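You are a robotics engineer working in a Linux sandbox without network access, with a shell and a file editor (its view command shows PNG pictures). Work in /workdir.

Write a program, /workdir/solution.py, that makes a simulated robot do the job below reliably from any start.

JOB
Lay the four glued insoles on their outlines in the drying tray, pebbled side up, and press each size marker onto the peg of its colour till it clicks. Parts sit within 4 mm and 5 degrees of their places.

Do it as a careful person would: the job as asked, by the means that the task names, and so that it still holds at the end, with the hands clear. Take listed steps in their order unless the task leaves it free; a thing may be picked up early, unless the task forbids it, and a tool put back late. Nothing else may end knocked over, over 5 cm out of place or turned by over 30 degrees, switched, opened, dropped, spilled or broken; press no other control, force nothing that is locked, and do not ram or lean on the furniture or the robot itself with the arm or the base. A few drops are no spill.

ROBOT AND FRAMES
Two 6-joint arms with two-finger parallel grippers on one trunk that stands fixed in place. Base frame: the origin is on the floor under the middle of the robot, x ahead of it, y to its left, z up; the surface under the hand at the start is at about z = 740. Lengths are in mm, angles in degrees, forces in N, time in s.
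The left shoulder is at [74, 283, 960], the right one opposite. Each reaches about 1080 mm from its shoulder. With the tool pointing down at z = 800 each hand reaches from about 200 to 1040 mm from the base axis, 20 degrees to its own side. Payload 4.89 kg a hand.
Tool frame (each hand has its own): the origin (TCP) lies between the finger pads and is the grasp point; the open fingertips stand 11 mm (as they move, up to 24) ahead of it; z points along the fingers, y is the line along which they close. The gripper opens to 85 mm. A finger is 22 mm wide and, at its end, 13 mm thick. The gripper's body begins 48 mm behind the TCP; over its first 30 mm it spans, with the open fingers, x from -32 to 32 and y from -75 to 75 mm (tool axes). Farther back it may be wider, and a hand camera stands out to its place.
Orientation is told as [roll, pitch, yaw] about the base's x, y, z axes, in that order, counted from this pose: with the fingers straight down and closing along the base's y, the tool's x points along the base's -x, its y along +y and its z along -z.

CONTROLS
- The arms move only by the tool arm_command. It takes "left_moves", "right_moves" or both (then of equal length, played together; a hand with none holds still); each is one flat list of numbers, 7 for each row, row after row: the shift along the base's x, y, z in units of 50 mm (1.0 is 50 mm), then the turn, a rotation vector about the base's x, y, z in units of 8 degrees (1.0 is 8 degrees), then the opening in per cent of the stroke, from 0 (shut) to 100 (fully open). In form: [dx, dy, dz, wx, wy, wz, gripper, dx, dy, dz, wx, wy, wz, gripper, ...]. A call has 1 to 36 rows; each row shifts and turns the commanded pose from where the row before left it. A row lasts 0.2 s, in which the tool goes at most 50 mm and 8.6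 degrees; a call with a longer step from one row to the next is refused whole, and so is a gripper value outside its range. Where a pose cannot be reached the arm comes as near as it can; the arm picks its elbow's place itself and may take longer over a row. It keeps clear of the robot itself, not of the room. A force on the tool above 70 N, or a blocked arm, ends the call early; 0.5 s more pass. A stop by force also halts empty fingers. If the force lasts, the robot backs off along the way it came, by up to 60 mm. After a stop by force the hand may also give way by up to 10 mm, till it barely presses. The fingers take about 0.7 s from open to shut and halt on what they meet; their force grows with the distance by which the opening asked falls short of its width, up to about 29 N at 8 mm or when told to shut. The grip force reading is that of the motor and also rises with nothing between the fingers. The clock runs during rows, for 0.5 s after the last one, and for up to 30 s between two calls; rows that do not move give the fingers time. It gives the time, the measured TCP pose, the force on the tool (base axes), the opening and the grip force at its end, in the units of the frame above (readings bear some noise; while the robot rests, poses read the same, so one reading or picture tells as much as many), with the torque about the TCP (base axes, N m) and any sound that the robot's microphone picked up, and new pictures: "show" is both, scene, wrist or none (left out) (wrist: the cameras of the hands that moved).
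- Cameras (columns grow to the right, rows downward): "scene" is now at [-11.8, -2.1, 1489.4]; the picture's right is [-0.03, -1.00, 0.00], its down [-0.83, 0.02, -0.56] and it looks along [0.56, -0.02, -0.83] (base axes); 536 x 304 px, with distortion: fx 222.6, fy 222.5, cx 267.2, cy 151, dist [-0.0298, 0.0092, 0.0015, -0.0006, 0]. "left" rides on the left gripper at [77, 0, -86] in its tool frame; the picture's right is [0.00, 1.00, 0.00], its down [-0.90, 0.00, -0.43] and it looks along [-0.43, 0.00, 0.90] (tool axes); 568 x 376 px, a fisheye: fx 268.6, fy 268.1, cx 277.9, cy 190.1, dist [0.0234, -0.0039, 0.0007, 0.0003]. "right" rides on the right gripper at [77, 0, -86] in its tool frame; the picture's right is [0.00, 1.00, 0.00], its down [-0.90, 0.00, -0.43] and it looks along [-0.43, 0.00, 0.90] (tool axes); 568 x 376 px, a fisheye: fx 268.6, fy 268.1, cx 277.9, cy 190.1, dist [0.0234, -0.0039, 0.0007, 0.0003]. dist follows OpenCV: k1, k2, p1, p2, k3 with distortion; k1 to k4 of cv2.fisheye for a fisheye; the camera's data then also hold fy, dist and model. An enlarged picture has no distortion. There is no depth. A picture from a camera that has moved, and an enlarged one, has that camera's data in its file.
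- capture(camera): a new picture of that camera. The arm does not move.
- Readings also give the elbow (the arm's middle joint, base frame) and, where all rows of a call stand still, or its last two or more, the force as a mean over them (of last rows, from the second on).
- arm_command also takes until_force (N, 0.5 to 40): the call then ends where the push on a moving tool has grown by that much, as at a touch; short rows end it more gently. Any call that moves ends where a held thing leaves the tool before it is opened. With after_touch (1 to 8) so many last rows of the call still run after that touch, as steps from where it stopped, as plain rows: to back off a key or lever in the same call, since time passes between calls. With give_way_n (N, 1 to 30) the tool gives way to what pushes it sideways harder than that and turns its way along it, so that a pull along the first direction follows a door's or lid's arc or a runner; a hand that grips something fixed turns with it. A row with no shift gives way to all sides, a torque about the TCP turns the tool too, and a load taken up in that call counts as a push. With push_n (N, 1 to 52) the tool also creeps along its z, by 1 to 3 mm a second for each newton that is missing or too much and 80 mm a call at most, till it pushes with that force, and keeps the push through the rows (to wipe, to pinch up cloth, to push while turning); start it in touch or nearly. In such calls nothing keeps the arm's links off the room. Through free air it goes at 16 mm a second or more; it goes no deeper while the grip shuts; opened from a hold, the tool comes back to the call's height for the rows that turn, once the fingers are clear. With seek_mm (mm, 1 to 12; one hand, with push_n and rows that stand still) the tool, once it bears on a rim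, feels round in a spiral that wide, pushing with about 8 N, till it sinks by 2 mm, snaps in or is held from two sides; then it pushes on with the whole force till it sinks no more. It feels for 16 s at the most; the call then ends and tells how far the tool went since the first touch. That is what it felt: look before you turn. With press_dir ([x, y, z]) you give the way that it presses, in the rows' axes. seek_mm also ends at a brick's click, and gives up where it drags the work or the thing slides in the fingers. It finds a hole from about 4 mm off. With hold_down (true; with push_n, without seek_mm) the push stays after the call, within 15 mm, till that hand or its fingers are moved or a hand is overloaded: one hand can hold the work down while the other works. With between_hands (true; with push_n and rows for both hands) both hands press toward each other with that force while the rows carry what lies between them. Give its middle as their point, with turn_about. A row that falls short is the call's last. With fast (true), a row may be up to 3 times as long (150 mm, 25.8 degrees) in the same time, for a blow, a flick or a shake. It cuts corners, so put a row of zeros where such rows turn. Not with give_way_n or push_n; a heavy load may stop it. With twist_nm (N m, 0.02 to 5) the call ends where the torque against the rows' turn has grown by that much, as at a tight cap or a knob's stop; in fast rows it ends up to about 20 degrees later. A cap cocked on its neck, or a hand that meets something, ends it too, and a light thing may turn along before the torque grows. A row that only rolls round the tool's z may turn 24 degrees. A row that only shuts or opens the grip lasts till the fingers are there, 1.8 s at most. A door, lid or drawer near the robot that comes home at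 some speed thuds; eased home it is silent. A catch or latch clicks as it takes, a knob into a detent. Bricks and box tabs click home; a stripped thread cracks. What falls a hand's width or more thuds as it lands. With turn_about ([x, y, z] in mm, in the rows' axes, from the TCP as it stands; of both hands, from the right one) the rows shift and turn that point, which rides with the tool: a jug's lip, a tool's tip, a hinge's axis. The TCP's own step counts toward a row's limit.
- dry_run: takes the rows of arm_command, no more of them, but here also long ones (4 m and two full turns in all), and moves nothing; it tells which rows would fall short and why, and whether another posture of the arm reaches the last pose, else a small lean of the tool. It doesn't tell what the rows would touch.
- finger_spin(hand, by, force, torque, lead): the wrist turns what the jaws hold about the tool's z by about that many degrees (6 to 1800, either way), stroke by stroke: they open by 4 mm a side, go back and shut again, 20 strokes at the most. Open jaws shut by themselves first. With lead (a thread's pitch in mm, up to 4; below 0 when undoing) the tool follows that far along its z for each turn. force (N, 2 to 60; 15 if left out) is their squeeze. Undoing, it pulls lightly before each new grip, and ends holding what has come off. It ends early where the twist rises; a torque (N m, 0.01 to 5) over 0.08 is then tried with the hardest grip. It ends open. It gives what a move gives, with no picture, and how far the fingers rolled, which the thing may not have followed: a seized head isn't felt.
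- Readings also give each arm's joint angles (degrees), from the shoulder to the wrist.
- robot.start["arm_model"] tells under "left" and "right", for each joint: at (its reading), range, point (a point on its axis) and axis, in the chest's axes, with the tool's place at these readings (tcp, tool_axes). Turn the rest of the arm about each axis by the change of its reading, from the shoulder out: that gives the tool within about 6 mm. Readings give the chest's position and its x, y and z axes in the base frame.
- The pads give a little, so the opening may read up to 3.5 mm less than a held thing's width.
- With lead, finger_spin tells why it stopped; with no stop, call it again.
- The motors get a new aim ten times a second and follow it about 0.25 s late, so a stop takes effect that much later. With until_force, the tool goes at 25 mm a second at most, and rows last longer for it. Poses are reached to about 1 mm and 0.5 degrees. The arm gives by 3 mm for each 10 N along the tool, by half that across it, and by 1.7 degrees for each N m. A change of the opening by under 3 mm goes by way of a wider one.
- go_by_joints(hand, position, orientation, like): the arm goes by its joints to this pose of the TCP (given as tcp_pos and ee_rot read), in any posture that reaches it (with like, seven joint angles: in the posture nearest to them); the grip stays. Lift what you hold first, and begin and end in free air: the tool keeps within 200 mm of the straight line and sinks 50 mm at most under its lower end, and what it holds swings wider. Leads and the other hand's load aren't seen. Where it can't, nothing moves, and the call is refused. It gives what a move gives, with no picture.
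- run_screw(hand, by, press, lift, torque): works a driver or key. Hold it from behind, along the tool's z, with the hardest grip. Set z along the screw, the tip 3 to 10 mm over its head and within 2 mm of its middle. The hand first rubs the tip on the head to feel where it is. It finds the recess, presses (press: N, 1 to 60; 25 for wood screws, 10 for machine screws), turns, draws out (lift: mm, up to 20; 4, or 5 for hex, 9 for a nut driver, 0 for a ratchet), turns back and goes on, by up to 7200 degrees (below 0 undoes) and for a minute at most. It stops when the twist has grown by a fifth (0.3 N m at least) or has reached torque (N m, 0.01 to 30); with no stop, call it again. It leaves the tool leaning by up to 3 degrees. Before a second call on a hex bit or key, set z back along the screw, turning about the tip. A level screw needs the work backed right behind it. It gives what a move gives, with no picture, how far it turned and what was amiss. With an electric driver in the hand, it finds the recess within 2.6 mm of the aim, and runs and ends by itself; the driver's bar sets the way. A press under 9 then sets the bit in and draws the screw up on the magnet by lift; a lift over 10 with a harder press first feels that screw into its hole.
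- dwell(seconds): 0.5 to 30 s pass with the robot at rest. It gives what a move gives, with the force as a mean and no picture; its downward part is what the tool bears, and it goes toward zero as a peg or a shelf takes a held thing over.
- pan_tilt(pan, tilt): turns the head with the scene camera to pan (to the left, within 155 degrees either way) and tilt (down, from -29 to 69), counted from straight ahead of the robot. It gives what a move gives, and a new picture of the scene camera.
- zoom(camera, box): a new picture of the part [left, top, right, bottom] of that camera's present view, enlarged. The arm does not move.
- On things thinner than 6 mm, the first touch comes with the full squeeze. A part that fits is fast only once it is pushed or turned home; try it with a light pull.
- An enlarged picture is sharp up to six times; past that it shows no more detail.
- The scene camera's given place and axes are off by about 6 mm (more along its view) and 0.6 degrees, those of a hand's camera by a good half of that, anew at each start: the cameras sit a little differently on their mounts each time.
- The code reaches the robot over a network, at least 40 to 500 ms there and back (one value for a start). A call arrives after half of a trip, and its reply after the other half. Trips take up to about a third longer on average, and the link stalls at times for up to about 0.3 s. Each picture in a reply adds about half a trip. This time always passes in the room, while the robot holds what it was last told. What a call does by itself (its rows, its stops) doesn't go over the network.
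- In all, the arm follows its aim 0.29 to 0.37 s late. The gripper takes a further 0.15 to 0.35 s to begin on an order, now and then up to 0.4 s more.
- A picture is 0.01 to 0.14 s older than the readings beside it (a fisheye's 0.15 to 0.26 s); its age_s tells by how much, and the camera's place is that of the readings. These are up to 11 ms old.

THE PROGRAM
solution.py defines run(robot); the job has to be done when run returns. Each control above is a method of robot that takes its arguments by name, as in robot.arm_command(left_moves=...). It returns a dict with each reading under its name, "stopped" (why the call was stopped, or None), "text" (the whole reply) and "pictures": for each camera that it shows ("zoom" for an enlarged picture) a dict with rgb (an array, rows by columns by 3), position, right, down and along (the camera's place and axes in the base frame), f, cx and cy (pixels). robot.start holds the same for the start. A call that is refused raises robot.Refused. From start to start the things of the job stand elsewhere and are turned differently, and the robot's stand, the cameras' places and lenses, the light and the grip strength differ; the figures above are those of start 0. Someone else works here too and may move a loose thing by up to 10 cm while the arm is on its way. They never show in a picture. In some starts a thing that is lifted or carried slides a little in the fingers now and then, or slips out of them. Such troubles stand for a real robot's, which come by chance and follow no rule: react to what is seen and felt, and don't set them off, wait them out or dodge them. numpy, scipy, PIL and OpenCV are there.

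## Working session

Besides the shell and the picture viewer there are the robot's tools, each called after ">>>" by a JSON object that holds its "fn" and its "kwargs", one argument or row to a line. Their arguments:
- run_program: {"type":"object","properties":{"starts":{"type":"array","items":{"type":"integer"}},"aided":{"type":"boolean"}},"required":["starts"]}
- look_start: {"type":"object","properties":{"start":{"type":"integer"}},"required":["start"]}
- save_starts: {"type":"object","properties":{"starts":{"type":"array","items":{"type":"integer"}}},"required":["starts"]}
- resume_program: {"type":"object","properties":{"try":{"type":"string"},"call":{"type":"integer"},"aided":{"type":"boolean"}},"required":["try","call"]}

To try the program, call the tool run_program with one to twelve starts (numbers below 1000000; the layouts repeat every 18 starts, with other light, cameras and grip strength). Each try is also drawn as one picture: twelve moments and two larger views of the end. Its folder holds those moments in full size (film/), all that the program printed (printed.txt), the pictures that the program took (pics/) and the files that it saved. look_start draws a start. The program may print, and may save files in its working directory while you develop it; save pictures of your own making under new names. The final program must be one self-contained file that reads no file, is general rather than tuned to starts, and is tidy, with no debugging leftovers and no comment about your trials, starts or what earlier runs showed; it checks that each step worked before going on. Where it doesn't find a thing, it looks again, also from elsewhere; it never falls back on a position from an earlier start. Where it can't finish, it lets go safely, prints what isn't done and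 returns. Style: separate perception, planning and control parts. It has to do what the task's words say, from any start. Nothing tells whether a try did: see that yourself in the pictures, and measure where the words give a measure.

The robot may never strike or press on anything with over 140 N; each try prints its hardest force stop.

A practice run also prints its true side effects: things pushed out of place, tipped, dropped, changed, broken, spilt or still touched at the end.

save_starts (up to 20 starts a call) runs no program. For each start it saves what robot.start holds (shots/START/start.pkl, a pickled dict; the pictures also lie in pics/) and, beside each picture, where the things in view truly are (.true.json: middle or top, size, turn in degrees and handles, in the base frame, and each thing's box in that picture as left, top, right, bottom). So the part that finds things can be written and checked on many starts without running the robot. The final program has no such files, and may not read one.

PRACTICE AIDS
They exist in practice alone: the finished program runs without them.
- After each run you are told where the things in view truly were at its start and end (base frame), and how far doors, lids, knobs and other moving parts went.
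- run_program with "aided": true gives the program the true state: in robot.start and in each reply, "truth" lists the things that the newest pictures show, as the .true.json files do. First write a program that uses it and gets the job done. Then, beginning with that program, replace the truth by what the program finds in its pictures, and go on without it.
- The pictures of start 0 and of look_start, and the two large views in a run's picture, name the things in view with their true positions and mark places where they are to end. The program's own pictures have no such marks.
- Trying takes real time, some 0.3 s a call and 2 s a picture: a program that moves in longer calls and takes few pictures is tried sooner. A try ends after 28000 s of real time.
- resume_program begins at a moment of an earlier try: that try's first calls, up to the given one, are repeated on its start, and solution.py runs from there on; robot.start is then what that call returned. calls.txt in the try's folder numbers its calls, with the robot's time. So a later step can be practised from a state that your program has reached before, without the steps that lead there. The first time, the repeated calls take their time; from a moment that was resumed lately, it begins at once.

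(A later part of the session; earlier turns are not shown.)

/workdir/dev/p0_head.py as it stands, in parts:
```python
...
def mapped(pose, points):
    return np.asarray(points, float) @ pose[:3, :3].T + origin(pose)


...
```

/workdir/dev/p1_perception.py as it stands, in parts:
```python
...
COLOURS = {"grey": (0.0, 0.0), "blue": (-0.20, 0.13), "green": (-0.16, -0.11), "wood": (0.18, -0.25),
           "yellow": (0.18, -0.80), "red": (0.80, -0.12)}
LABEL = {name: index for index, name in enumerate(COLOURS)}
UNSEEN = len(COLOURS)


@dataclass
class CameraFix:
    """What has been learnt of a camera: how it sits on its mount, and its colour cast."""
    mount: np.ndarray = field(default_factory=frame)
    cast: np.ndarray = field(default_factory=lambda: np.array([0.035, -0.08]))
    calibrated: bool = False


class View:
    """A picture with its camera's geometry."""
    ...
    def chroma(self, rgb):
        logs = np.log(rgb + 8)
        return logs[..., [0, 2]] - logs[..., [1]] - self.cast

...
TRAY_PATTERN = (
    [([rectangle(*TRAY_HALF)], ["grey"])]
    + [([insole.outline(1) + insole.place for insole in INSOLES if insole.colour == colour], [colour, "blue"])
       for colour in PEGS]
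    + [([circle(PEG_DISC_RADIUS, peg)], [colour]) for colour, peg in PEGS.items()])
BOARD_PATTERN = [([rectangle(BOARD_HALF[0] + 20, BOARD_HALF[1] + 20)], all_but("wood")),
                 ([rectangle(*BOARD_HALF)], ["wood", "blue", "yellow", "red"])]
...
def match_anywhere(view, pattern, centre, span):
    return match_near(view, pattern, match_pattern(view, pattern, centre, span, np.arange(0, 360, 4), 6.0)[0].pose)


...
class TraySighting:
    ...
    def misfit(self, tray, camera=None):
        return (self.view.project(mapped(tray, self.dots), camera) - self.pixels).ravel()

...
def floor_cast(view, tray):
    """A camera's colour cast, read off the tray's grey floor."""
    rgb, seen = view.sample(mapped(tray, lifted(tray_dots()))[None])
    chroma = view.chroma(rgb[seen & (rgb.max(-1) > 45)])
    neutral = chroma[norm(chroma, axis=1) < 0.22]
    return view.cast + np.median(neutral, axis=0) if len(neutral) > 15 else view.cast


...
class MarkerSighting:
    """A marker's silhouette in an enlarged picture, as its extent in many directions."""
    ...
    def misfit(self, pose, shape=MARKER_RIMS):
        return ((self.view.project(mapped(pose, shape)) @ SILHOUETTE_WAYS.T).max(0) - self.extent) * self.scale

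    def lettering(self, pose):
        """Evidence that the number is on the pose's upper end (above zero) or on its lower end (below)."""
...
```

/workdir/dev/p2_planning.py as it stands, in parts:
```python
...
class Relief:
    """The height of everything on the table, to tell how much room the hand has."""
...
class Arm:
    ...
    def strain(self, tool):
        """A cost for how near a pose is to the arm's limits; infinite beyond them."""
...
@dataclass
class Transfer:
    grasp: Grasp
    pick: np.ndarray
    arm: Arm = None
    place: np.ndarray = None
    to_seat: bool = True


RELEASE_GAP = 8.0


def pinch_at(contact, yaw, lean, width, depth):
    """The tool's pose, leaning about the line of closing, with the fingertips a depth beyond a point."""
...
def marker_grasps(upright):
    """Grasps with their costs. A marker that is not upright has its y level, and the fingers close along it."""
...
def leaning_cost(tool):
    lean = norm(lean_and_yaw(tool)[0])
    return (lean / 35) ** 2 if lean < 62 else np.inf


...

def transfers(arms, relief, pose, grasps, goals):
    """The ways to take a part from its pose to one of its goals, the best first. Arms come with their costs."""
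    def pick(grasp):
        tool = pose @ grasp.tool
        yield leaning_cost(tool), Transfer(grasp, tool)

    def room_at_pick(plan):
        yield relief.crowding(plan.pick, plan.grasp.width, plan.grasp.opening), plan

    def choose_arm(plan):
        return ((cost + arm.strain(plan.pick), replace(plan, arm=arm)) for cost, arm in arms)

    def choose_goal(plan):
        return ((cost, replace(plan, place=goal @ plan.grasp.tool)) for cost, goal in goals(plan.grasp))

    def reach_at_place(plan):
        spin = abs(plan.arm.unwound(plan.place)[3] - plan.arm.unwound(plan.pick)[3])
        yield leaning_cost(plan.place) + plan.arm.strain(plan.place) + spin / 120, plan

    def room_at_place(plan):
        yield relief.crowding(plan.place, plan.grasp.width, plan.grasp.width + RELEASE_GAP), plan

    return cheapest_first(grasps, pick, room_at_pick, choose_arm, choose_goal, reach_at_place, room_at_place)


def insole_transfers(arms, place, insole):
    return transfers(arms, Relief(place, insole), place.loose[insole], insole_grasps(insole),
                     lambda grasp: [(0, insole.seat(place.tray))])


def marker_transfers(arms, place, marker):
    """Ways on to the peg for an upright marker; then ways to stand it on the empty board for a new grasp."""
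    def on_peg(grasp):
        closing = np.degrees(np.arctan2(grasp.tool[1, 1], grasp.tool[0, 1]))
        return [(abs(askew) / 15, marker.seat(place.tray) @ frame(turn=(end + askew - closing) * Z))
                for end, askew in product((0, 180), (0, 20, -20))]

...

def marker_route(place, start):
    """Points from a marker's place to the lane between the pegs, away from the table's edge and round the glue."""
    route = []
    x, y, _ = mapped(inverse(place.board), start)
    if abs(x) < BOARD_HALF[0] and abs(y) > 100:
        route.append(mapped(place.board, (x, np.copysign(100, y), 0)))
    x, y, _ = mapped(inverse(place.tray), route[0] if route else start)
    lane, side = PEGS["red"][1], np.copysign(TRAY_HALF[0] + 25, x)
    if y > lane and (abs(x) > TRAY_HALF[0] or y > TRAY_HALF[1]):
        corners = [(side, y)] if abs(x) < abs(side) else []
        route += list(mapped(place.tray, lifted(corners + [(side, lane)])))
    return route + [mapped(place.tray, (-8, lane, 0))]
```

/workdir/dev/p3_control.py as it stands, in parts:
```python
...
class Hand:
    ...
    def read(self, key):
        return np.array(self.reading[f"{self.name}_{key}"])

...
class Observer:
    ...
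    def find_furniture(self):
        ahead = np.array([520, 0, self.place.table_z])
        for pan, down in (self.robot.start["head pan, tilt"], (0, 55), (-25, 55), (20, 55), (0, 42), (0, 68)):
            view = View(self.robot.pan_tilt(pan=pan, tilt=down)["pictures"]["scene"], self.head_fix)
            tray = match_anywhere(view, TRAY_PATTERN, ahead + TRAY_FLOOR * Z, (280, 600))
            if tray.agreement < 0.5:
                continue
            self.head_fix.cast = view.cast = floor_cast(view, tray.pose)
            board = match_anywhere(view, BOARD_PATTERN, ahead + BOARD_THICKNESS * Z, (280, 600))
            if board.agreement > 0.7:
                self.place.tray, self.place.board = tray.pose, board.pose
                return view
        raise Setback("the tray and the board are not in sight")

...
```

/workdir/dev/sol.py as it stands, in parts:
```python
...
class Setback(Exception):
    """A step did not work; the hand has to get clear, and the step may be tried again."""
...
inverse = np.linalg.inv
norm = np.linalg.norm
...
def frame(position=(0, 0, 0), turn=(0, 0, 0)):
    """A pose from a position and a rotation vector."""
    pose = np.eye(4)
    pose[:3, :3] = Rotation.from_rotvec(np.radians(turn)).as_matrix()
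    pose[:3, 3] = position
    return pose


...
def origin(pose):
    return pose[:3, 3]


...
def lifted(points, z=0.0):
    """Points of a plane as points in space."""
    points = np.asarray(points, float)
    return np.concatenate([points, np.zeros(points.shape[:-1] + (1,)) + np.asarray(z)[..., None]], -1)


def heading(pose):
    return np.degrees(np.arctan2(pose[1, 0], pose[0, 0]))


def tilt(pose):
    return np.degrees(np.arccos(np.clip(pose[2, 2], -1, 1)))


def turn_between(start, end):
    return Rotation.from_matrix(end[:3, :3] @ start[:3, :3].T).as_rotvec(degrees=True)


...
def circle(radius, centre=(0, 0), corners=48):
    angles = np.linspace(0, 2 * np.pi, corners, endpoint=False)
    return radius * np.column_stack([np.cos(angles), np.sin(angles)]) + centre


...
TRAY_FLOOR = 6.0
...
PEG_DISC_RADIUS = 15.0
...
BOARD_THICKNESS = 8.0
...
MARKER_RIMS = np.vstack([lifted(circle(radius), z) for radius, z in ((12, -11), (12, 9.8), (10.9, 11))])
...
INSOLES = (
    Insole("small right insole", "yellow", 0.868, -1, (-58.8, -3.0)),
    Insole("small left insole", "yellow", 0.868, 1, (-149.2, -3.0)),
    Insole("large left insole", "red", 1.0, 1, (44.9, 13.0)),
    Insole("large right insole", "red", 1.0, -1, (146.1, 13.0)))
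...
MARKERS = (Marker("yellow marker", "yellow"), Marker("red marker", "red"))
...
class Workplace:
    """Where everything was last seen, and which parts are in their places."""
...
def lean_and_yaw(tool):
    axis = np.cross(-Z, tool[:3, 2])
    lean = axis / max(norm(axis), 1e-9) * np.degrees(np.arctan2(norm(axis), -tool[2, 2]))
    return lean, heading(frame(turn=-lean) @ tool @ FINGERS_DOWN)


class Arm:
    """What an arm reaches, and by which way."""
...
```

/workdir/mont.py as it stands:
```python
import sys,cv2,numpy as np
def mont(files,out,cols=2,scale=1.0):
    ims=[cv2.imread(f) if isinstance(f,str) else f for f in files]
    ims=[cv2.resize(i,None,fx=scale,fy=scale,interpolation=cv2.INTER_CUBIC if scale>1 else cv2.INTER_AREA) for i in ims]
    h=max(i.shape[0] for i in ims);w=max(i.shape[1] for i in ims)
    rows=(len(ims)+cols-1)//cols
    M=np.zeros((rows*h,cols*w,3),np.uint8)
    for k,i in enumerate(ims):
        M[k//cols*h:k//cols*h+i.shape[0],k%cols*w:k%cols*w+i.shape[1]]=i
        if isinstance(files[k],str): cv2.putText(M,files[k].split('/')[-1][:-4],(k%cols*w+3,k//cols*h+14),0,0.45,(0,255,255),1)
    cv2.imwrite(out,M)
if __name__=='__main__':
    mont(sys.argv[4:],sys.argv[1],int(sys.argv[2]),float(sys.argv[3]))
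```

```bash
                    self.attempt(f"check of the {part.name}", self.review, part)
            if not self.undone():
                return

    def undone(self):
        return [part.name for part in INSOLES + MARKERS if part not in self.place.done]

    def attempt(self, title, step, *arguments):
        """Run a step; after a setback get clear, look round again and repeat it."""
        for turn in range(6):
            try:
                if turn:
                    self.get_clear()
                    self.observer.survey()
                return step(*arguments)
            except (Setback, self.robot.Refused) as trouble:
                print(f"{title}: {trouble}")
        raise Setback(f"{title} did not work")

    def get_clear(self):
        """Set down what is held where it was taken from, and lift the hands off the work."""
        if self.in_hand:
            (hand, plan), self.in_hand = self.in_hand, None
            if hand.holds(plan.grasp):
                self.put_back(hand, plan)
            hand.set_opening(plan.grasp.width + RELEASE_GAP)
        for hand in self.hands:
            hand.rise(self.place.table_z + TRAVEL_HEIGHT, CLOSE_STEP)

    def put_back(self, hand, plan):
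        try:
            height = max(hand.pose[2, 3], plan.pick[2, 3] + 45)
            hand.rise(height, CLOSE_STEP)
            hand.move(at_height(plan.pick, height), CARRY_STEP)
            hand.feel(shifted(plan.pick, -3 * Z), 2.5)
        except Setback as trouble:
            print(f"while setting a part down: {trouble}")

    def choose(self, planner, part):
        """The best transfer for a part that an arm can follow, and its hand."""
        arms = [(3.0 * (not hand.fix.calibrated), hand.arm) for hand in self.hands]
        for plan in islice(planner(arms, self.place, part), 16):
            hand = self.observer.engage(next(hand for hand in self.hands if hand.arm is plan.arm))
            if hand.can_follow([shifted(plan.pick, 50 * Z), plan.pick, shifted(plan.place, 50 * Z), plan.place]):
                return hand, plan
        raise Setback("no grasp is free and in reach")

    def pick_up(self, hand, plan, part, look_again):
        """Hover over a part, see that it still lies there, and shut the fingers on it."""
        pose, grasp = self.place.loose[part], plan.grasp
        hover = mapped(pose, part.body())[:, 2].max() + 12 - mapped(plan.pick, tip_reach(grasp.opening) * Z)[2]
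        hand.set_opening(grasp.opening)
        hand.travel(shifted(plan.pick, hover * Z), self.place.table_z + TRAVEL_HEIGHT)
        seen = look_again(pose)
        if seen is None or not is_near(seen, pose, 4, 4):
            raise Setback("it has moved")
        plan.pick = seen @ grasp.tool
        hand.settle(shifted(plan.pick, hover * Z))
        if hand.feel(plan.pick, 3) and hand.pose[2, 3] > plan.pick[2, 3] + 2.5:
            raise Setback("a finger met something on the way down")
        self.in_hand = hand, plan
        held = inverse(hand.pose) @ seen
        hand.set_opening(0)
        if not hand.holds(grasp):
            raise Setback("the fingers did not shut on it as expected")
        return shifted(held, (inverse(grasp.tool)[1, 3] - held[1, 3]) * Y)

    def carry(self, hand, plan, goal, step, pivot):
        hand.move(goal, step, pivot)
        if not hand.holds(plan.grasp):
            raise Setback("it slipped out of the fingers")

    def let_go(self, hand, plan, part, pose):
        hand.set_opening(plan.grasp.width + RELEASE_GAP)
        self.in_hand = None
        self.place.loose[part] = pose
        hand.rise(self.place.table_z + TRAVEL_HEIGHT, CLOSE_STEP)

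    # ---- Insoles ----

    def lay_insole(self, insole):
        self.review(insole)
        if insole in self.place.done:
            return
        hand, plan = self.choose(insole_transfers, insole)

        def look_again(pose):
            fit = fit_insole([hand.look()], insole, pose, FLAT_SLACK)
            return fit.pose if fit.support > 0.7 else None

        held = self.pick_up(hand, plan, insole, look_again)
        height = max(self.place.table_z + INSOLE_CARRY_HEIGHT, (hand.pose @ held)[2, 3] + 25)
        for pose, step in ((hand.pose @ held, CLOSE_STEP), (insole.seat(self.place.tray), CARRY_STEP)):
            self.carry(hand, plan, at_height(pose, height) @ inverse(held), step, origin(held))
        held = self.lower_insole(hand, plan, insole, held)
        self.let_go(hand, plan, insole, insole.seat(self.place.tray))
        self.review(insole)
        if insole not in self.place.done:
            raise Setback("it does not lie flat on its outline")

    def align_insole(self, hand, plan, insole, held):
        """Bring a held insole just over its pins, going by one picture of both it and the tray."""
        for _ in range(6):
            view = hand.look()
            self.observer.note_tray(view)
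            fit = held_insole(view, insole, hand.pose @ held)
            if fit.support < 0.6:
                raise Setback("it is not seen in the fingers")
            held = inverse(hand.pose) @ fit.pose
            hover = shifted(insole.seat(self.place.tray), 21 * Z) @ inverse(held)
            close = is_near(hand.pose, hover, 2, 1)
            if norm((origin(hover) - origin(hand.pose))[:2]) > 12:
                self.carry(hand, plan, at_height(hover, max(hand.pose[2, 3], hover[2, 3] + 15)), CARRY_STEP, origin(held))
                continue
            hand.settle(hover)
            if close:
                return held
        raise Setback("it could not be brought over its outline")

    def lower_insole(self, hand, plan, insole, held):
        for _ in range(4):
            held = self.align_insole(hand, plan, insole, held)
            hover, seated = hand.pose, insole.seat(self.place.tray) @ inverse(held)
            hand.feel(shifted(seated, -1.5 * Z), 2.5)
            if hand.pose[2, 3] - seated[2, 3] < 5:
                return held
            self.carry(hand, plan, shifted(hover, 8 * Z), CLOSE_STEP, origin(held))
        raise Setback("it catches on the tray's pins")

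    # ---- Markers ----

    def mount_marker(self, marker):
        if self.place.pose_of(marker) is None:
            self.review(marker)
        for _ in range(4):
            if marker in self.place.done:
                return
            self.observer.inspect_marker(marker)
            hand, plan = self.choose(marker_transfers, marker)

            def look_again(pose):
                sighting = MarkerSighting(hand.look_closely(origin(pose)), marker.colour, origin(pose))
                if sighting.found:
                    pose, misfit = fit_marker([sighting], pose, (3, 3, 0.3, 0, 0, 0))
                    return pose if misfit < 1.5 else None

            held = self.pick_up(hand, plan, marker, look_again)
            height = max(self.place.table_z + MARKER_CARRY_HEIGHT, (hand.pose @ held)[2, 3] + 25)
            self.carry(hand, plan, at_height(hand.pose @ held, height) @ inverse(held), CLOSE_STEP, origin(held))
            if plan.to_seat:
                self.press_on_peg(hand, plan, marker, held)
            else:
                self.stand_on_board(hand, plan, marker, held)
        raise Setback("it could not be stood upright within reach of its peg")

    def stand_on_board(self, hand, plan, marker, held):
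        goal = plan.place @ inverse(plan.grasp.tool)
        carried = hand.pose @ held
        over_goal = at_height(goal, carried[2, 3])
        for pose in (shifted(carried, origin(over_goal) - origin(carried)), over_goal):
            self.carry(hand, plan, pose @ inverse(held), CARRY_STEP, origin(held))
        self.carry(hand, plan, shifted(goal, 12 * Z) @ inverse(held), CLOSE_STEP, origin(held))
        hand.feel(shifted(goal, -3 * Z) @ inverse(held), 2)
        self.let_go(hand, plan, marker, frame(origin(goal)))

    def press_on_peg(self, hand, plan, marker, held):
        place = self.place
        seated = inverse(marker.seat(place.tray)) @ plan.place @ inverse(plan.grasp.tool)
        carried = hand.pose @ held
        route = marker_route(place, origin(carried))
        for index, point in enumerate(route):
            pose = marker.seat(place.tray) @ seated if index == len(route) - 1 else carried
            pose = shifted(pose, np.array([*point[:2], carried[2, 3]]) - origin(pose))
            self.carry(hand, plan, pose @ inverse(held), CARRY_STEP, origin(held))
        held = self.marker_in_fingers(hand, marker, held)
        self.observer.note_tray(hand.look())
        for _ in range(3):
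            goal = marker.seat(place.tray) @ seated @ inverse(held)
            self.carry(hand, plan, at_height(goal, hand.pose[2, 3]), CARRY_STEP, origin(held))
            self.observer.note_tray(hand.look())
            if is_near(marker.seat(place.tray) @ seated @ inverse(held), goal, 3, 2):
                break
        goal = marker.seat(place.tray) @ seated @ inverse(held)
        hand.settle(shifted(goal, (PEG_TOP - PEG_SEAT + 4) * Z))
        if not self.push_home(hand, goal):
            raise Setback("it did not click")
        self.let_go(hand, plan, marker, marker.seat(place.tray))
        self.review(marker)
        if marker not in place.done:
            raise Setback("it does not sit on its peg")

    def marker_in_fingers(self, hand, marker, held):
        """The marker's pose in the tool's frame, measured anew if it has slid."""
        expected = hand.pose @ held
        sighting = MarkerSighting(hand.look_closely(origin(expected)), marker.colour, origin(expected))
        if not sighting.found or np.percentile(np.abs(sighting.misfit(expected)), 80) < 1.0:
            return held
        middle = shifted(hand.pose, origin(expected) - origin(hand.pose))
        offset = inverse(middle) @ expected
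        slid = refined(middle, lambda pose: sighting.misfit(pose @ offset), (4, 0.3, 4, 0, 12, 0), 0.5)
        return inverse(hand.pose) @ slid @ offset

    def push_home(self, hand, goal):
        """Push a marker down its peg, feeling for the peg if it bears on it; tells whether it is fast."""
        hand.feel(shifted(goal, -3 * Z), 8)
        if not hand.heard_click() and hand.pose[2, 3] > goal[2, 3] + 4:
            hand.seek_down(10)
        if not hand.heard_click():
            hand.feel(shifted(hand.pose, -6 * Z), 10)
        clicked = hand.heard_click()
        return clicked or (hand.pose[2, 3] < goal[2, 3] + 4 and self.resists_pull(hand))

    def resists_pull(self, hand):
        return hand.feel(shifted(hand.pose, 8 * Z), 3)

    # ---- Checks ----

    def review(self, part):
        """Look at a part and note whether it is in its place."""
        place = self.place
        if part in place.done:
            place.loose[part] = place.pose_of(part)
            place.done.discard(part)
        if part in INSOLES:
            in_place = is_seated(part, self.observer.inspect_insole(part), place.tray)
        else:
            in_place = self.observer.check_marker(part)
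        if in_place:
            place.done.add(part)
            place.loose.pop(part, None)


def run(robot):
    job = Job(robot)
    try:
        job.carry_out()
    except Setback as trouble:
        print(f"Stopped: {trouble}.")
    try:
        job.get_clear()
        for hand in job.hands:
            hand.park(job.place.table_z)
    except (Setback, robot.Refused) as trouble:
        print(f"The hands could not be parked: {trouble}.")
    print("Not done: " + ", ".join(job.undone()) if job.undone() else "All insoles and markers are in their places.")
E
python3 - <<'E'
s=open('/workdir/dev/p1_perception.py').read()
s=s.replace('''from several sightings of the resting tray: (mount, misfit)."""
    def residuals(values):
        mount, pose = frame(values[:3], values[3:6]), tray @ frame((*values[6:8], 0), values[8] * Z)
        return [s.misfit(pose, s.view.stated @ mount) for s in sightings]

    values = least_squares(lambda v: np.concatenate(residuals(v) + [v[:6] / (10, 10, 10, 1, 1, 1)]),
                           np.zeros(9), loss="soft_l1", f_scale=0.5).x
    return frame(values[:3], values[3:6]), max(np.median(np.abs(errors)) for errors in residuals(values))
''','''from sightings of the resting tray: (mount, tray, misfit)."""
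    def poses(values):
        return frame(values[:3], values[3:6]), tray @ frame(values[6:9], values[9] * Z)

    def residuals(values):
        mount, pose = poses(values)
        return [s.misfit(pose, s.view.stated @ mount) for s in sightings]

    slack = np.array([10, 10, 10, 1, 1, 1, 100, 100, 0.001, 100])
    values = least_squares(lambda v: np.concatenate(residuals(v) + [v / slack]),
                           np.zeros(10), loss="soft_l1", f_scale=0.5).x
    return *poses(values), max(np.median(np.abs(errors)) for errors in residuals(values))
''')
open('/workdir/dev/p1_perception.py','w').write(s)
E
cat > build.sh <<'E'
#!/bin/bash
cd /workdir/dev
python3 - "$@" <<'P'
import sys
parts=[open(f).read().strip('\n') for f in ('p0_head.py','p1_perception.py','p2_planning.py','p3_control.py')]
src='\n\n\n'.join(parts)+'\n'
open('sol.py','w').write(src)
open('../solution.py','w').write(src+''.join('\n\n'+open(f).read() for f in sys.argv[1:]))
P
python3 -m pyflakes sol.py 2>/dev/null; python3 -c "import sol"
E
chmod +x build.sh; ./build.sh
cat > t_head.py <<'E'
import pickle,sys,time,json,glob
from sol import *
np.set_printoptions(precision=1,suppress=True,linewidth=200)
for s in range(0,38):
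    st=pickle.load(open(f'../shots/{s}/start.pkl','rb'));T=json.load(open(glob.glob(f'../shots/{s}/pics/*scene*.true.json')[0]))['things']
    g=lambda n:[x for x in T if x['name']==n][0]
    t=time.time();view=View(st['pictures']['scene'],CameraFix());ahead=np.array([520,0,740])
    tray=match_anywhere(view,TRAY_PATTERN,ahead+6*Z,(280,600));view.cast=floor_cast(view,tray.pose)
    board=match_anywhere(view,BOARD_PATTERN,ahead+8*Z,(280,600))
    print(s,'tray',(origin(tray.pose)-g('drying tray')['centre'])[:2],round(wrapped(heading(tray.pose)-g('drying tray')['yaw']),1),round(tray.agreement,2),'board',(origin(board.pose)-g('insole board')['centre'])[:2],round((heading(board.pose)-g('insole board')['yaw']+90)%180-90,1),round(board.agreement,2),np.round(view.cast*100),round(time.time()-t,1))
E
python3 t_head.py
```

```text
0 tray [ 3.  15.5] 0.5 0.76 board [-4. 14.] 0.0 0.81 [ 3. -7.] 2.2
1 tray [0. 2.] 0.0 0.72 board [-6.  0.] 0.0 0.82 [  3. -11.] 2.2
2 tray [-4. 14.] 0.5 0.71 board [-9.  8.] 0.5 0.83 [ 0. -5.] 2.3
3 tray [ -3.  -10.5] 0.0 0.73 board [ -8.  -11.5] 0.0 0.84 [  5. -12.] 2.0
4 tray [7.5 3. ] 0.0 0.76 board [1.5 4. ] 0.0 0.81 [ 3. -3.] 2.1
5 tray [12.5  0.5] -0.5 0.73 board [10.5 -3.5] -0.5 0.75 [ 3. -3.] 2.0
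6 tray [-12.   2.] 0.0 0.77 board [-22.5  -3.5] 1.0 0.8 [ 4. -5.] 2.1
7 tray [12.5  5.5] 0.5 0.71 board [1.5 4. ] 1.0 0.83 [  5. -14.] 2.1
8 tray [ 16.  -11.5] -0.5 0.75 board [ 7.5 -9. ] 0.0 0.81 [-1. -2.] 2.1
9 tray [20. -2.] 0.0 0.62 board [14.5  0.5] -0.5 0.81 [ 10. -17.] 2.0
10 tray [-1.   5.5] 0.0 0.66 board [-3.  1.] -0.5 0.82 [-5. -1.] 2.0
11 tray [-4. -5.] 0.0 0.69 board [-7. -4.] 0.0 0.81 [  9. -14.] 2.3
12 tray [-12.   9.] -0.5 0.64 board [-12.   1.] -0.5 0.85 [  4. -14.] 2.1
13 tray [-12.    1.5] 0.0 0.75 board [-19.5  -2. ] 0.5 0.8 [ 4. -5.] 2.4
14 tray [8.5 8.5] -0.5 0.66 board [3.5 8.5] 0.0 0.77 [ 3. -9.] 2.3
15 tray [-6.   6.5] 0.0 0.65 board [-9.  2.] -0.5 0.82 [-2. -7.] 2.4
16 tray [ 7.5 16. ] 0.0 0.76 board [ 1.5 14. ] 0.0 0.84 [ 3. -8.] 2.2
17 tray [ 9.  -1.5] -0.5 0.75 board [ 2.5 -2. ] 0.0 0.83 [ 3. -9.] 2.2
18 tray [-1.5  2. ] -1.0 0.73 board [-4.  -2.5] -0.5 0.77 [-0. -6.] 2.2
19 tray [-6.   6.5] 0.0 0.67 board [-10.5   4.5] 0.0 0.78 [  6. -11.] 2.2
20 tray [5.  6.5] 0.0 0.71 board [1.5 5. ] 0.0 0.79 [ 3. -9.] 2.1
21 tray [-16.5   0. ] 0.0 0.71 board [-17.    0.5] 0.0 0.8 [ 7. -9.] 2.1
22 tray [-9.  6.] -0.5 0.77 board [-7.5  2.5] -0.5 0.83 [ 5. -6.] 2.2
23 tray [3.5 2. ] -0.5 0.75 board [0. 1.] 0.0 0.82 [  5. -10.] 2.1
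24 tray [ 0. -1.] 0.0 0.7 board [-6. -8.] 0.5 0.78 [-2. -1.] 2.1
25 tray [-2.5  1. ] 0.0 0.72 board [-4.5 -8. ] 0.0 0.82 [ 3. -9.] 2.1
26 tray [ 8.  -2.5] 0.5 0.71 board [ 0.  -0.5] 0.0 0.83 [  3. -12.] 2.1
27 tray [-7.5 -0.5] 0.0 0.65 board [-11.   -2.5] -0.5 0.78 [  6. -13.] 2.2
28 tray [6.5 2.5] 0.0 0.75 board [1.5 2.5] -0.5 0.83 [  4. -10.] 2.2
29 tray [0.5 7. ] 0.0 0.77 board [-2.5  8. ] -0.5 0.79 [-1. -6.] 1.9
30 tray [7.5 0.5] 0.0 0.71 board [-1.5  4. ] 0.0 0.78 [ 6. -9.] 2.0
31 tray [-325.5 -370.5] -140.5 0.3 board [ -9. -20.] -1.0 0.79 [-4.  1.] 2.0
32 tray [-0.5  4. ] 0.5 0.7 board [-7.  1.] 0.0 0.83 [ 3. -9.] 1.9
33 tray [12. -4.] 0.5 0.69 board [1.5 0.5] -0.5 0.81 [ 6. -9.] 2.1
34 tray [-4.5  1. ] -0.5 0.75 board [-7.5  0.5] 0.0 0.81 [-2. -2.] 2.1
35 tray [-7.5 12. ] -1.0 0.71 board [-5.   5.5] -0.5 0.84 [-1. -9.] 2.0
36 tray [-6.   0.5] -1.0 0.73 board [-8.5  2. ] -0.5 0.8 [  5. -11.] 2.0
37 tray [-321.  -320.5] -133.0 0.28 board [15. -6.] 0.0 0.79 [-5. -1.] 2.0
```

```bash
cd /workdir; python3 mont.py pics/a.png 2 1.5 $(ls shots/31/pics/*scene.png shots/37/pics/*scene.png shots/9/pics/*scene.png shots/10/pics/*scene.png)
```

```text
(no output)
```

View /workdir/pics/a.png

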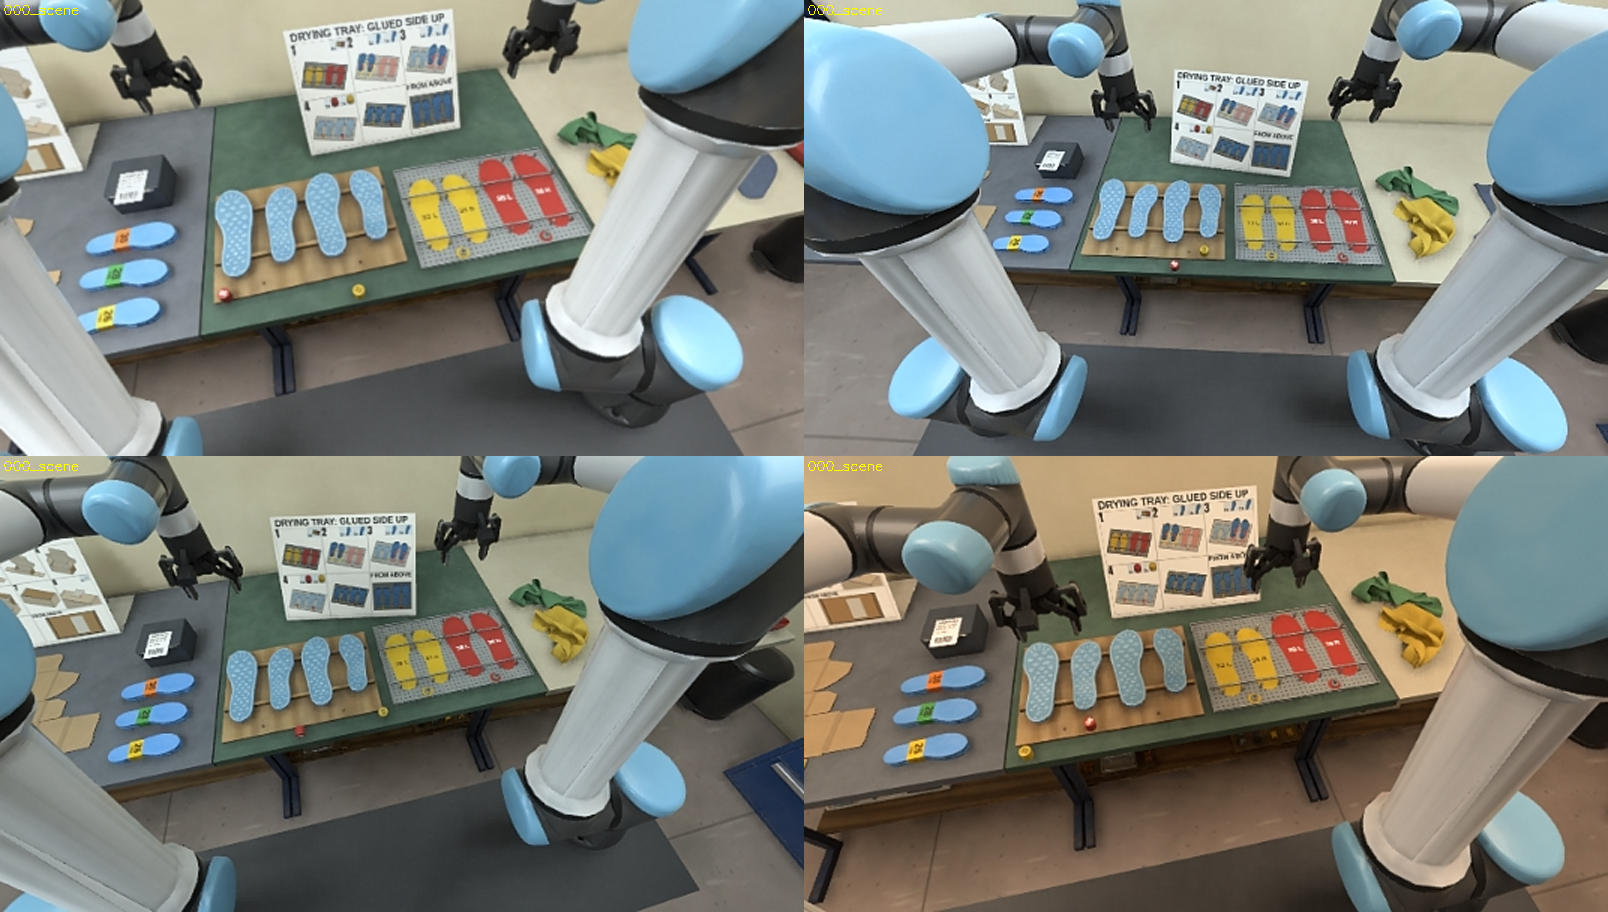

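```bash
cd /workdir/dev; python3 - <<'E'
s=open('p1_perception.py').read()
s=s.replace('''UNSEEN = len(COLOURS)
''','''UNSEEN = len(COLOURS)
NEUTRAL_CAST, COOL_CAST, WARM_CAST = np.array([(0.03, -0.08), (-0.05, 0.03), (0.11, -0.19)])
''')
s=s.replace('field(default_factory=lambda: np.array([0.035, -0.08]))','field(default_factory=NEUTRAL_CAST.copy)')
s=s.replace('''    neutral = chroma[norm(chroma, axis=1) < 0.22]
    return view.cast + np.median(neutral, axis=0) if len(neutral) > 15 else view.cast
''','''    grey = np.zeros(2)
    for radius in (0.28, 0.18):
        near = chroma[norm(chroma - grey, axis=1) < radius]
        grey = np.median(near, axis=0) if len(near) > 15 else grey
    return view.cast + grey


def find_tray_and_board(view, centre, span):
    """Rough poses of both anywhere in a view, which takes on the colour cast of the tray's floor; or None."""
    for view.cast in (view.cast, COOL_CAST, WARM_CAST):
        tray = match_anywhere(view, TRAY_PATTERN, centre + TRAY_FLOOR * Z, span)
        if tray.agreement > 0.52:
            view.cast = floor_cast(view, tray.pose)
            board = match_anywhere(view, BOARD_PATTERN, centre + BOARD_THICKNESS * Z, span)
            if board.agreement > 0.62:
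                return tray.pose, board.pose
    return None
''')
open('p1_perception.py','w').write(s)
s=open('p3_control.py').read()
a=s.index('            tray = match_anywhere(view, TRAY_PATTERN, ahead');b=s.index('        raise Setback("the tray and the board')
s=s[:a]+'''            found = find_tray_and_board(view, ahead, (280, 600))
            if found:
                (self.place.tray, self.place.board), self.head_fix.cast = found, view.cast
                return view
'''+s[b:]
open('p3_control.py','w').write(s)
E
cat > hooks.py <<'E'
# ---- development hooks ----
import pickle as _pk, time as _time, traceback as _tb
np.set_printoptions(precision=1, suppress=True, linewidth=220)
_LOG = open("log.txt", "w"); _STATE = dict(truth=None, n=0, t=0, views=[], job=None)
def _log(*a): print(f"[{_STATE['n']}|{_STATE['t']:.0f}]", *a, file=_LOG, flush=True)
def _pr(T): return "None" if T is None else "(%.1f %.1f %.1f | %.1f t%.1f)" % (*origin(T), heading(T), tilt(T))
def _tool(T):
    l, y = lean_and_yaw(T); return "(%.1f %.1f %.1f | y%.1f l%.1f,%.1f)" % (*origin(T), y, *l[:2])
def _truth(name, near=None):
    t = _STATE["truth"] or []
    t = [x for x in t if x["name"] == ("size marker" if "marker" in name else name)]
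    if near is not None: t = sorted(t, key=lambda x: norm(np.array(x["centre"]) - near))[:1]
    return " ".join("true%s y%s t%s z%s" % (x["centre"], x["yaw"], x["tilt"], x["foot_top_z"]) for x in t)
class _Proxy:
    def __init__(s, r): s._r = r; s.start = r.start; s.Refused = r.Refused
    def __getattr__(s, k):
        f = getattr(s._r, k)
        def g(**kw):
            r = f(**kw); _STATE["n"] += 1; _STATE["t"] = r.get("t", _STATE["t"])
            if r.get("pictures") and "truth" in r: _STATE["truth"] = r["truth"]
            if r.get("heard"): _log("HEARD", r["heard"])
            if k == "dry_run" and "fall short" in r["text"]: _log("dry:", r["text"][:260].replace("\n", " "))
            if r.get("stopped") and "as much as was asked" not in r["stopped"]: _log("STOP", r["stopped"])
            if "seek_mm" in kw: _log("SEEK", r["text"].split("\n")[-3:])
            return r
        return g
def _wrap(owner, name, after):
    f = owner[name] if isinstance(owner, dict) else getattr(owner, name)
    def g(*a, **k):
        r = f(*a, **k)
        try: after(r, *a, **k)
        except Exception: _log("hook error", _tb.format_exc())
        return r
    owner.__setitem__(name, g) if isinstance(owner, dict) else setattr(owner, name, g)
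_G = globals()
def _vi(v): return getattr(v, "num", None)
def _keep(v, h=None, *a):
    v.num = _STATE["n"]
    _STATE["views"].append(dict(n=v.num, pic=v.picture, mount=inverse(v.stated) @ v.pose, cast=v.cast, tool=h and h.pose, opening=h and h.read("opening"), truth=_STATE["truth"], hand=h and h.name))
_wrap(Hand, "look", _keep); _wrap(Hand, "look_closely", _keep)
_wrap(Observer, "search", lambda r, o, v, a: (_keep(v) if not hasattr(v, "num") else None, _log("search", _vi(v), {p.name: _pr(T) for p, T in o.place.loose.items()})))
_wrap(Hand, "move", lambda r, h, g, *a, **k: _log("  move", h.name, _tool(g), "err", origin(h.pose) - origin(g), turn_between(g, h.pose)))
_wrap(Hand, "feel", lambda r, h, g, f: _log("  feel", _tool(g), "stopped" if r else "free", "at", origin(h.pose) - origin(g), "F", h.read("wrist_force"), "T", h.read("wrist_torque") * 100))
_wrap(Hand, "set_opening", lambda r, h, o: _log("  grip", round(o, 1), h.read("opening"), h.read("grip_force")))
_wrap(_G, "find_tray", lambda r, v, l: _log(" tray", _vi(v), r and (_pr(r[0]), len(r[1].dots))))
_wrap(_G, "find_board", lambda r, v, l: _log(" board", _vi(v), _pr(r)))
_wrap(_G, "find_tray_and_board", lambda r, v, *a: _log("furniture", r and [_pr(x) for x in r], v.cast * 100))
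_wrap(_G, "solve_mount", lambda r, s, t: _log("mount", len(s), origin(r[0]), turn_between(frame(), r[0]) * 10, _pr(r[1]), round(r[2], 2), s[-1].view.cast * 100, _truth("drying tray")))
_wrap(_G, "find_insole", lambda r, v, i, *a: _log(" find", i.name, r and (_pr(r.pose), round(r.support, 2))))
_wrap(_G, "fit_insole", lambda r, vs, i, g, sl, *a: _vi(vs[0]) and _log("   fit", [_vi(v) for v in vs], sl, _pr(r.pose), round(r.support, 2)))
_wrap(_G, "lying_insole", lambda r, vs, i, *a: _log(" lying", i.name, _pr(r.pose), round(r.support, 2), _truth(i.name)))
_wrap(_G, "held_insole", lambda r, v, i, e: _log(" held", _pr(r.pose), round(r.support, 2), "expected", _pr(e), _truth(i.name)))
_wrap(_G, "is_seated", lambda r, i, p, t: _log(" seated", r, _pr(inverse(i.seat(t)) @ p)))
_wrap(_G, "resolve_marker", lambda r, s, n: _log(" marker", [_vi(x.view) for x in s], _pr(r[0]), r[0][:3, 2], round(r[1], 2), [round(x.lettering(r[0]), 3) for x in s], _truth("marker", n)))
_wrap(_G, "fit_marker", lambda r, s, g, sl: len(s) == 1 and _log(" marker again", _vi(s[0].view), _pr(r[0]), round(r[1], 2), _truth("marker", origin(g))))
def _mounted(r, v, m, t):
    seat = m.seat(t); s = MarkerSighting(v, m.colour, origin(seat))
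    shape = np.vstack([MARKER_RIMS, lifted(circle(PEG_DISC_RADIUS), -17)])
    _log(" mounted", _vi(v), r, s.found and np.percentile(np.abs(s.misfit(seat, shape)), [50, 85, 100]), _pr(seat), _truth("marker", origin(seat)))
_wrap(_G, "shows_mounted", _mounted)
_wrap(Job, "marker_in_fingers", lambda r, j, h, m, e: _log(" in fingers", _pr(h.pose @ r), "expected", _pr(h.pose @ e), _truth("marker", origin(h.pose @ e))))
_wrap(Job, "choose", lambda r, j, p, part: _log("PLAN", part.name, r[0].name, _tool(r[1].pick), "->", _tool(r[1].place), "w%.1f o%.1f" % (r[1].grasp.width, r[1].grasp.opening), r[1].to_seat))
_print = print
def print(*a, **k):
    _print(*a, **k)
    if "file" not in k: _log("PRINT", *a)
_run = run
def run(robot):
    t0 = _time.time()
    try: _run(_Proxy(robot))
    finally:
        for v in _STATE["views"]: v["pic"] = dict(v["pic"], rgb=cv2.imencode(".png", v["pic"]["rgb"])[1])
        _pk.dump(_STATE["views"], open("views.pkl", "wb")); print("calls", _STATE["n"], "real", round(_time.time() - t0), "sim", _STATE["t"])
E
./build.sh hooks.py
python3 - <<'E'
import pickle,sys,time,json,glob
sys.path.insert(0,'/workdir/dev')
from sol import *
np.set_printoptions(precision=1,suppress=True,linewidth=200)
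for s in (31,37):
    st=pickle.load(open(f'/workdir/shots/{s}/start.pkl','rb'));view=View(st['pictures']['scene'],CameraFix())
    r=find_tray_and_board(view,np.array([520,0,740]),(280,600));print(r and [origin(x) for x in r],view.cast*100)
def pt(T):
    l,y=lean_and_yaw(T);return np.r_[origin(T),y,l[:2]]
for s in range(18):
    st=pickle.load(open(f'/workdir/shots/{s}/start.pkl','rb'));T=json.load(open(glob.glob(f'/workdir/shots/{s}/pics/*scene*.true.json')[0]))['things']
    g=lambda n:[x for x in T if x['name']==n]
    P=lambda n,z:frame((*g(n)[0]['centre'][:2],z),g(n)[0]['yaw']*Z)
    place=Workplace(tray=P('drying tray',746),board=P('insole board',748))
    for i in INSOLES: place.loose[i]=P(i.name,760)
    for m,x in zip(MARKERS,g('size marker')):
        place.loose[m]=frame(x['centre'],(0,-x['tilt'],0))
    arms=[(0,Arm('right',st)),(3,Arm('left',st))]
    for p in INSOLES+MARKERS:
        t=time.time();pl=next(iter((insole_transfers if p in INSOLES else marker_transfers)(arms,place,p)),None)
        if pl is None or pl.arm.name=='left' or norm(lean_and_yaw(pl.pick)[0])>1 or time.time()-t>1 or s in (0,14): print(s,p.name,pl and (pl.arm.name,pt(pl.pick),pt(pl.place),round(pl.grasp.width,1),round(pl.grasp.opening),pl.to_seat),round(time.time()-t,1))
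        place.done.add(p)
E
```

```text
[array([ 556. , -274.5,  746. ]), array([554.5, 163.5, 748. ])] [-6.8  0.7]
[array([ 596.5, -315. ,  746. ]), array([578.5, 127.5, 748. ])] [-6.9 -2.6]
0 small right insole ('right', array([507.8,  76.5, 777.7,  -4.5,  -0. ,  -0. ]), array([ 506.9, -142.7,  770.7,   -2.5,   -0. ,   -0. ]), np.float64(51.1), 67, True) 0.2
0 small left insole ('right', array([500. , 288.9, 777.7,   1.5,   0. ,  -0. ]), array([505.2, -44.4, 770.7,   4.5,   0. ,  -0. ]), np.float64(51.1), 67, True) 0.2
0 large left insole ('right', array([499.6, 185.6, 776.2,   5. ,   0. ,  -0. ]), array([ 520.5, -237.5,  769.2,    4. ,    0. ,   -0. ]), np.float64(58.6), 75, True) 0.2
0 large right insole ('right', array([497.6, 384.8, 776.1,  -2. ,  -0.3,  -8. ]), array([ 520.1, -348.1,  769.1,   -2. ,   -0.3,   -8. ]), np.float64(58.6), 75, True) 0.4
0 yellow marker ('right', array([339.,  93., 768.,   0.,   0.,  -0.]), array([411.2, -95.1, 780. ,   1. ,   0. ,  -0. ]), 24.0, 42, True) 0.3
0 red marker ('right', array([382., 275., 776.,   0.,   0.,  -0.]), array([ 414.7, -294.7,  780. ,    1. ,    0. ,   -0. ]), 24.0, 42, True) 0.1
1 yellow marker ('right', array([402.3, -69. , 775.1,   0. ,   0. , -14. ]), array([568. , -15. , 779.7,   0. ,   0. ,  10. ]), 24.0, 42, False) 1.2
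1 red marker ('right', array([392.1, 146. , 770.5,   0. ,   0. , -28. ]), array([578.5, -15. , 778.5,   0. ,   0. ,  40. ]), 24.0, 42, False) 21.4
3 yellow marker ('right', array([302.6, -28. , 775.2,   0. ,   0. , -13. ]), array([468. , -65. , 779.7,   0. ,   0. ,  10. ]), 24.0, 42, False) 0.9
4 red marker ('left', array([272.,  35., 776.,   0.,   0.,  -0.]), array([ 287. , -353.5,  780. ,    0. ,    0. ,   -0. ]), 24.0, 42, True) 1.8
5 large right insole ('right', array([535.6, 335.8, 776.1,  -3. ,  -0.4,  -8. ]), array([ 514.7, -401.5,  769.1,   -2. ,   -0.3,   -8. ]), np.float64(58.4), 74, True) 0.1
6 large right insole ('right', array([535.6, 335.8, 776.1,  -3. ,  -0.4,  -8. ]), array([ 559.5, -406.5,  769.1,   -4. ,   -0.6,   -8. ]), np.float64(58.4), 74, True) 0.1
8 red marker ('right', array([369.5, 246. , 770.2,   0. ,   0. , -30. ]), array([557.5, -30. , 778.5,   0. ,   0. ,  40. ]), 24.0, 42, False) 19.7
11 large right insole ('right', array([485.6, 385.8, 776.1,  -3. ,  -0.4,  -8. ]), array([ 482.5, -354.5,  769.1,   -4. ,   -0.6,   -8. ]), np.float64(58.4), 74, True) 0.3
11 yellow marker ('right', array([344.5, 376. , 770.2,   0. ,   0. , -30. ]), array([528.5,  85. , 778.5,   0. ,   0. ,  40. ]), 24.0, 42, False) 16.2
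12 large right insole ('right', array([535.6, 335.8, 776.1,  -3. ,  -0.4,  -8. ]), array([ 562.5, -395.5,  769.1,   -4. ,   -0.6,   -8. ]), np.float64(58.4), 74, True) 0.2
13 large right insole ('right', array([535.6, 335.8, 776.1,  -3. ,  -0.4,  -8. ]), array([ 532.5, -404.5,  769.1,   -4. ,   -0.6,   -8. ]), np.float64(58.4), 74, True) 0.1
14 small right insole ('right', array([ 507.8, -123.5,  777.7,   -4.5,   -0. ,   -0. ]), array([ 564. , -510.2,  770.7,  179.5,    0. ,    0. ]), np.float64(51.1), 67, True) 0.1
14 small left insole ('right', array([500. ,  88.9, 777.7,   1.5,   0. ,  -0. ]), array([ 569.1, -608.4,  770.7, -173.5,   -0. ,    0. ]), np.float64(51.1), 67, True) 0.1
14 large left insole ('right', array([499.7, -13.8, 776.2,   4. ,   0. ,  -0. ]), array([ 547.1, -415.9,  769.2, -174. ,   -0. ,    0. ]), np.float64(58.6), 75, True) 0.1
14 large right insole ('right', array([497.6, 184.8, 776.1, 178. ,  -0.3,  -8. ]), array([ 543.6, -305.4,  769.1,    0. ,    0. ,    8. ]), np.float64(58.6), 75, True) 0.4
14 yellow marker ('right', array([ 419., -196.,  768.,   75.,    0.,   -0.]), array([ 661.3, -554.4,  780. ,    3. ,    0. ,   -0. ]), 24.0, 42, True) 0.1
14 red marker ('right', array([350.9, 133. , 775. ,   0. ,   0. , -15. ]), array([ 518. , -115. ,  779.7,    0. ,    0. ,   10. ]), 24.0, 42, False) 1.4
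16 red marker ('right', array([253.2, 123. , 774.8,   0. ,   0. , -17. ]), array([418. , -65. , 779.7,   0. ,   0. ,  10. ]), 24.0, 42, False) 1.1
```

```bash
cd /workdir/dev; python3 - <<'E'
s=open('p2_planning.py').read()
s=s.replace('''class Transfer:
    grasp: Grasp
    pick: np.ndarray
    arm: Arm = None
    place: np.ndarray = None
    to_seat: bool = True
''','''class Transfer:
    """A grasp, the tool's pose for taking the part, and the part's pose at the end."""
    grasp: Grasp
    pick: np.ndarray
    arm: Arm = None
    goal: np.ndarray = None
    to_seat: bool = True

    @property
    def place(self):
        return self.goal @ self.grasp.tool
''')
s=s.replace('''def transfers(arms, relief, pose, grasps, goals):
    """The ways to take a part from its pose to one of its goals, the best first. Arms come with their costs."""''','''def transfers(arms, relief, pose, grasps, *choose_goal):
    """The ways to take a part from its pose to a goal, the best first. Arms and grasps come with costs."""''')
s=s.replace('''    def choose_goal(plan):
        return ((cost, replace(plan, place=goal @ plan.grasp.tool)) for cost, goal in goals(plan.grasp))

''','')
s=s.replace('yield leaning_cost(plan.place) + plan.arm.strain(plan.place) + spin / 120, plan','yield plan.arm.strain(plan.place) + spin / 120, plan')
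s=s.replace('choose_arm, choose_goal, reach','choose_arm, *choose_goal, reach')
s=s.replace('lambda grasp: [(0, insole.seat(place.tray))])','lambda plan: [(0, replace(plan, goal=insole.seat(place.tray)))])')
a=s.index('    def on_peg(grasp):');b=s.index('def marker_route')
s=s[:a]+'''    def on_peg(plan):
        closing = np.degrees(np.arctan2(plan.grasp.tool[1, 1], plan.grasp.tool[0, 1]))
        for end, askew in product((0, 180), (0, 20, -20)):
            yield abs(askew) / 15, replace(plan, goal=marker.seat(place.tray) @ frame(turn=(end + askew - closing) * Z))

    def tipped(plan):
        """Let go a little tipped, it falls upright; held by its lower end, it is first laid on its side."""
        lean = lean_and_yaw(plan.grasp.tool)[0]
        for tip in (0, 10, 20, 28) if norm(lean) < 105 else (90,):
            goal = frame(turn=-tip * lean / max(norm(lean), 1e-9))
            yield min(tip / 16, 4) ** 2 + leaning_cost(goal @ plan.grasp.tool), replace(plan, goal=goal, to_seat=False)

    def on_board(plan):
        foot = mapped(plan.goal, MARKER_RIMS)[:, 2].min()
        spots = sorted(range(-150, 151, 75), key=lambda x: norm(mapped(place.board, x * X) - origin(place.tray)))
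        for (rank, x), yaw in product(enumerate(spots), range(0, 360, 45)):
            yield rank / 4, replace(plan, goal=place.board @ frame((x, 0, -foot), yaw * Z) @ plan.goal)

    pose, relief = place.loose[marker], Relief(place, marker)
    upright = tilt(pose) < 1
    direct = transfers(arms, relief, pose, marker_grasps(upright), on_peg) if upright else []
    return chain(islice(direct, 8), transfers(arms, relief, pose, marker_grasps(upright), tipped, on_board))


'''+s[b:]
open('p2_planning.py','w').write(s)
s=open('p3_control.py').read()
s=s.replace('''        goal = plan.place @ inverse(plan.grasp.tool)
        carried = hand.pose @ held
''','''        goal, carried = plan.goal, hand.pose @ held
''').replace('seated = inverse(marker.seat(place.tray)) @ plan.place @ inverse(plan.grasp.tool)','seated = inverse(marker.seat(place.tray)) @ plan.goal')
open('p3_control.py','w').write(s)
E
./build.sh hooks.py
```

```text
(no output)
```

>>> {"fn": "run_program", "kwargs": {
  "starts": [0],
  "aided": true
}}

```text
start 0: the program ran to its end; ended at 648 s after 244 calls; force stops 0; side effects: none; picture: runs/008_start0/film.png
truly, at the start (base frame, mm): drying tray middle [538.0, -197.0, 753.0], turned -89.0 degrees; small left insole middle [527.0, 284.0, 764.0], turned -92.0 degrees; small right insole middle [535.0, 80.0, 764.0], turned -91.0 degrees; large left insole middle [531.0, 182.0, 764.0], turned -88.0 degrees; large right insole middle [531.0, 390.0, 764.0], turned -89.0 degrees; size marker middle [339.0, 93.0, 751.0], turned -127.0 degrees; size marker middle [382.0, 275.0, 759.0], turned 70.0 degrees; sample label middle [683.0, 605.0, 815.0], turned -90.0 degrees; insole board middle [515.0, 235.0, 750.0], turned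 -90.0 degrees; label feeder middle [721.0, 604.0, 777.0], turned -90.0 degrees; drying tray leaflet middle [835.0, 9.0, 873.0], turned -83.0 degrees; orange-banded insole pair middle [582.0, 619.0, 749.0], turned -178.0 degrees; green-banded insole pair middle [488.0, 620.0, 749.0], turned 178.0 degrees
truly, at the end (base frame, mm): drying tray middle [538.0, -197.0, 753.0], turned -89.0 degrees; small left insole middle [533.0, -48.0, 757.0], turned -89.0 degrees; small right insole middle [534.0, -138.0, 757.0], turned -90.0 degrees; large left insole middle [553.0, -242.0, 757.0], turned -89.0 degrees; large right insole middle [535.0, 393.0, 764.0], turned -89.0 degrees; size marker middle [339.0, 93.0, 751.0], turned -127.0 degrees; size marker middle [382.0, 275.0, 759.0], turned 70.0 degrees; yellow-banded insole pair middle [394.0, 619.0, 749.0], turned -177.0 degrees; green-banded insole pair middle [488.0, 620.0, 749.0], turned 178.0 degrees; yellow duster middle [500.0, -574.0, 754.0]; orange-banded insole pair middle [582.0, 619.0, 749.0], turned -178.0 degrees; sample label middle [683.0, 605.0, 815.0], turned -90.0 degrees; sample box right inner wall middle [490.0, 803.0, 741.0], turned to 0.0 degrees (shut 90.0, open 0.0); green buffing cloth middle [665.0, -582.0, 762.0]; try-on sock middle [549.0, -805.0, 743.0]; sample box right wall top middle [490.0, 842.0, 741.0], turned to 0.0 degrees (shut 90.0, open 0.0)
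truly, parts that move: sample box right inner wall turns from 90 (shut) to 0 (open) degrees: 0 at the start, 0 to 0 on the way, 0 at the end; sample box right wall top turns from 90 (shut) to 0 (open) degrees: 0 at the start, 0 to 0 on the way, 0 at the end; sample box right outer wall turns from 90 (shut) to 0 (open) degrees: -0 at the start, -0 to -0 on the way, -0 at the end; sample box right front ear turns from 90 (shut) to 0 (open) degrees: -0 at the start, -0 to -0 on the way, -0 at the end
large right insole: the tray is not where it was
large right insole: the tray is not where it was
large right insole: the tray is not where it was
large right insole: the right hand did not arrive
large right insole: the tray is not where it was
large right insole: the right hand did not arrive
Stopped: large right insole did not work.
Not done: large right insole, yellow marker, red marker
calls 244 real 708 sim 648.0
```

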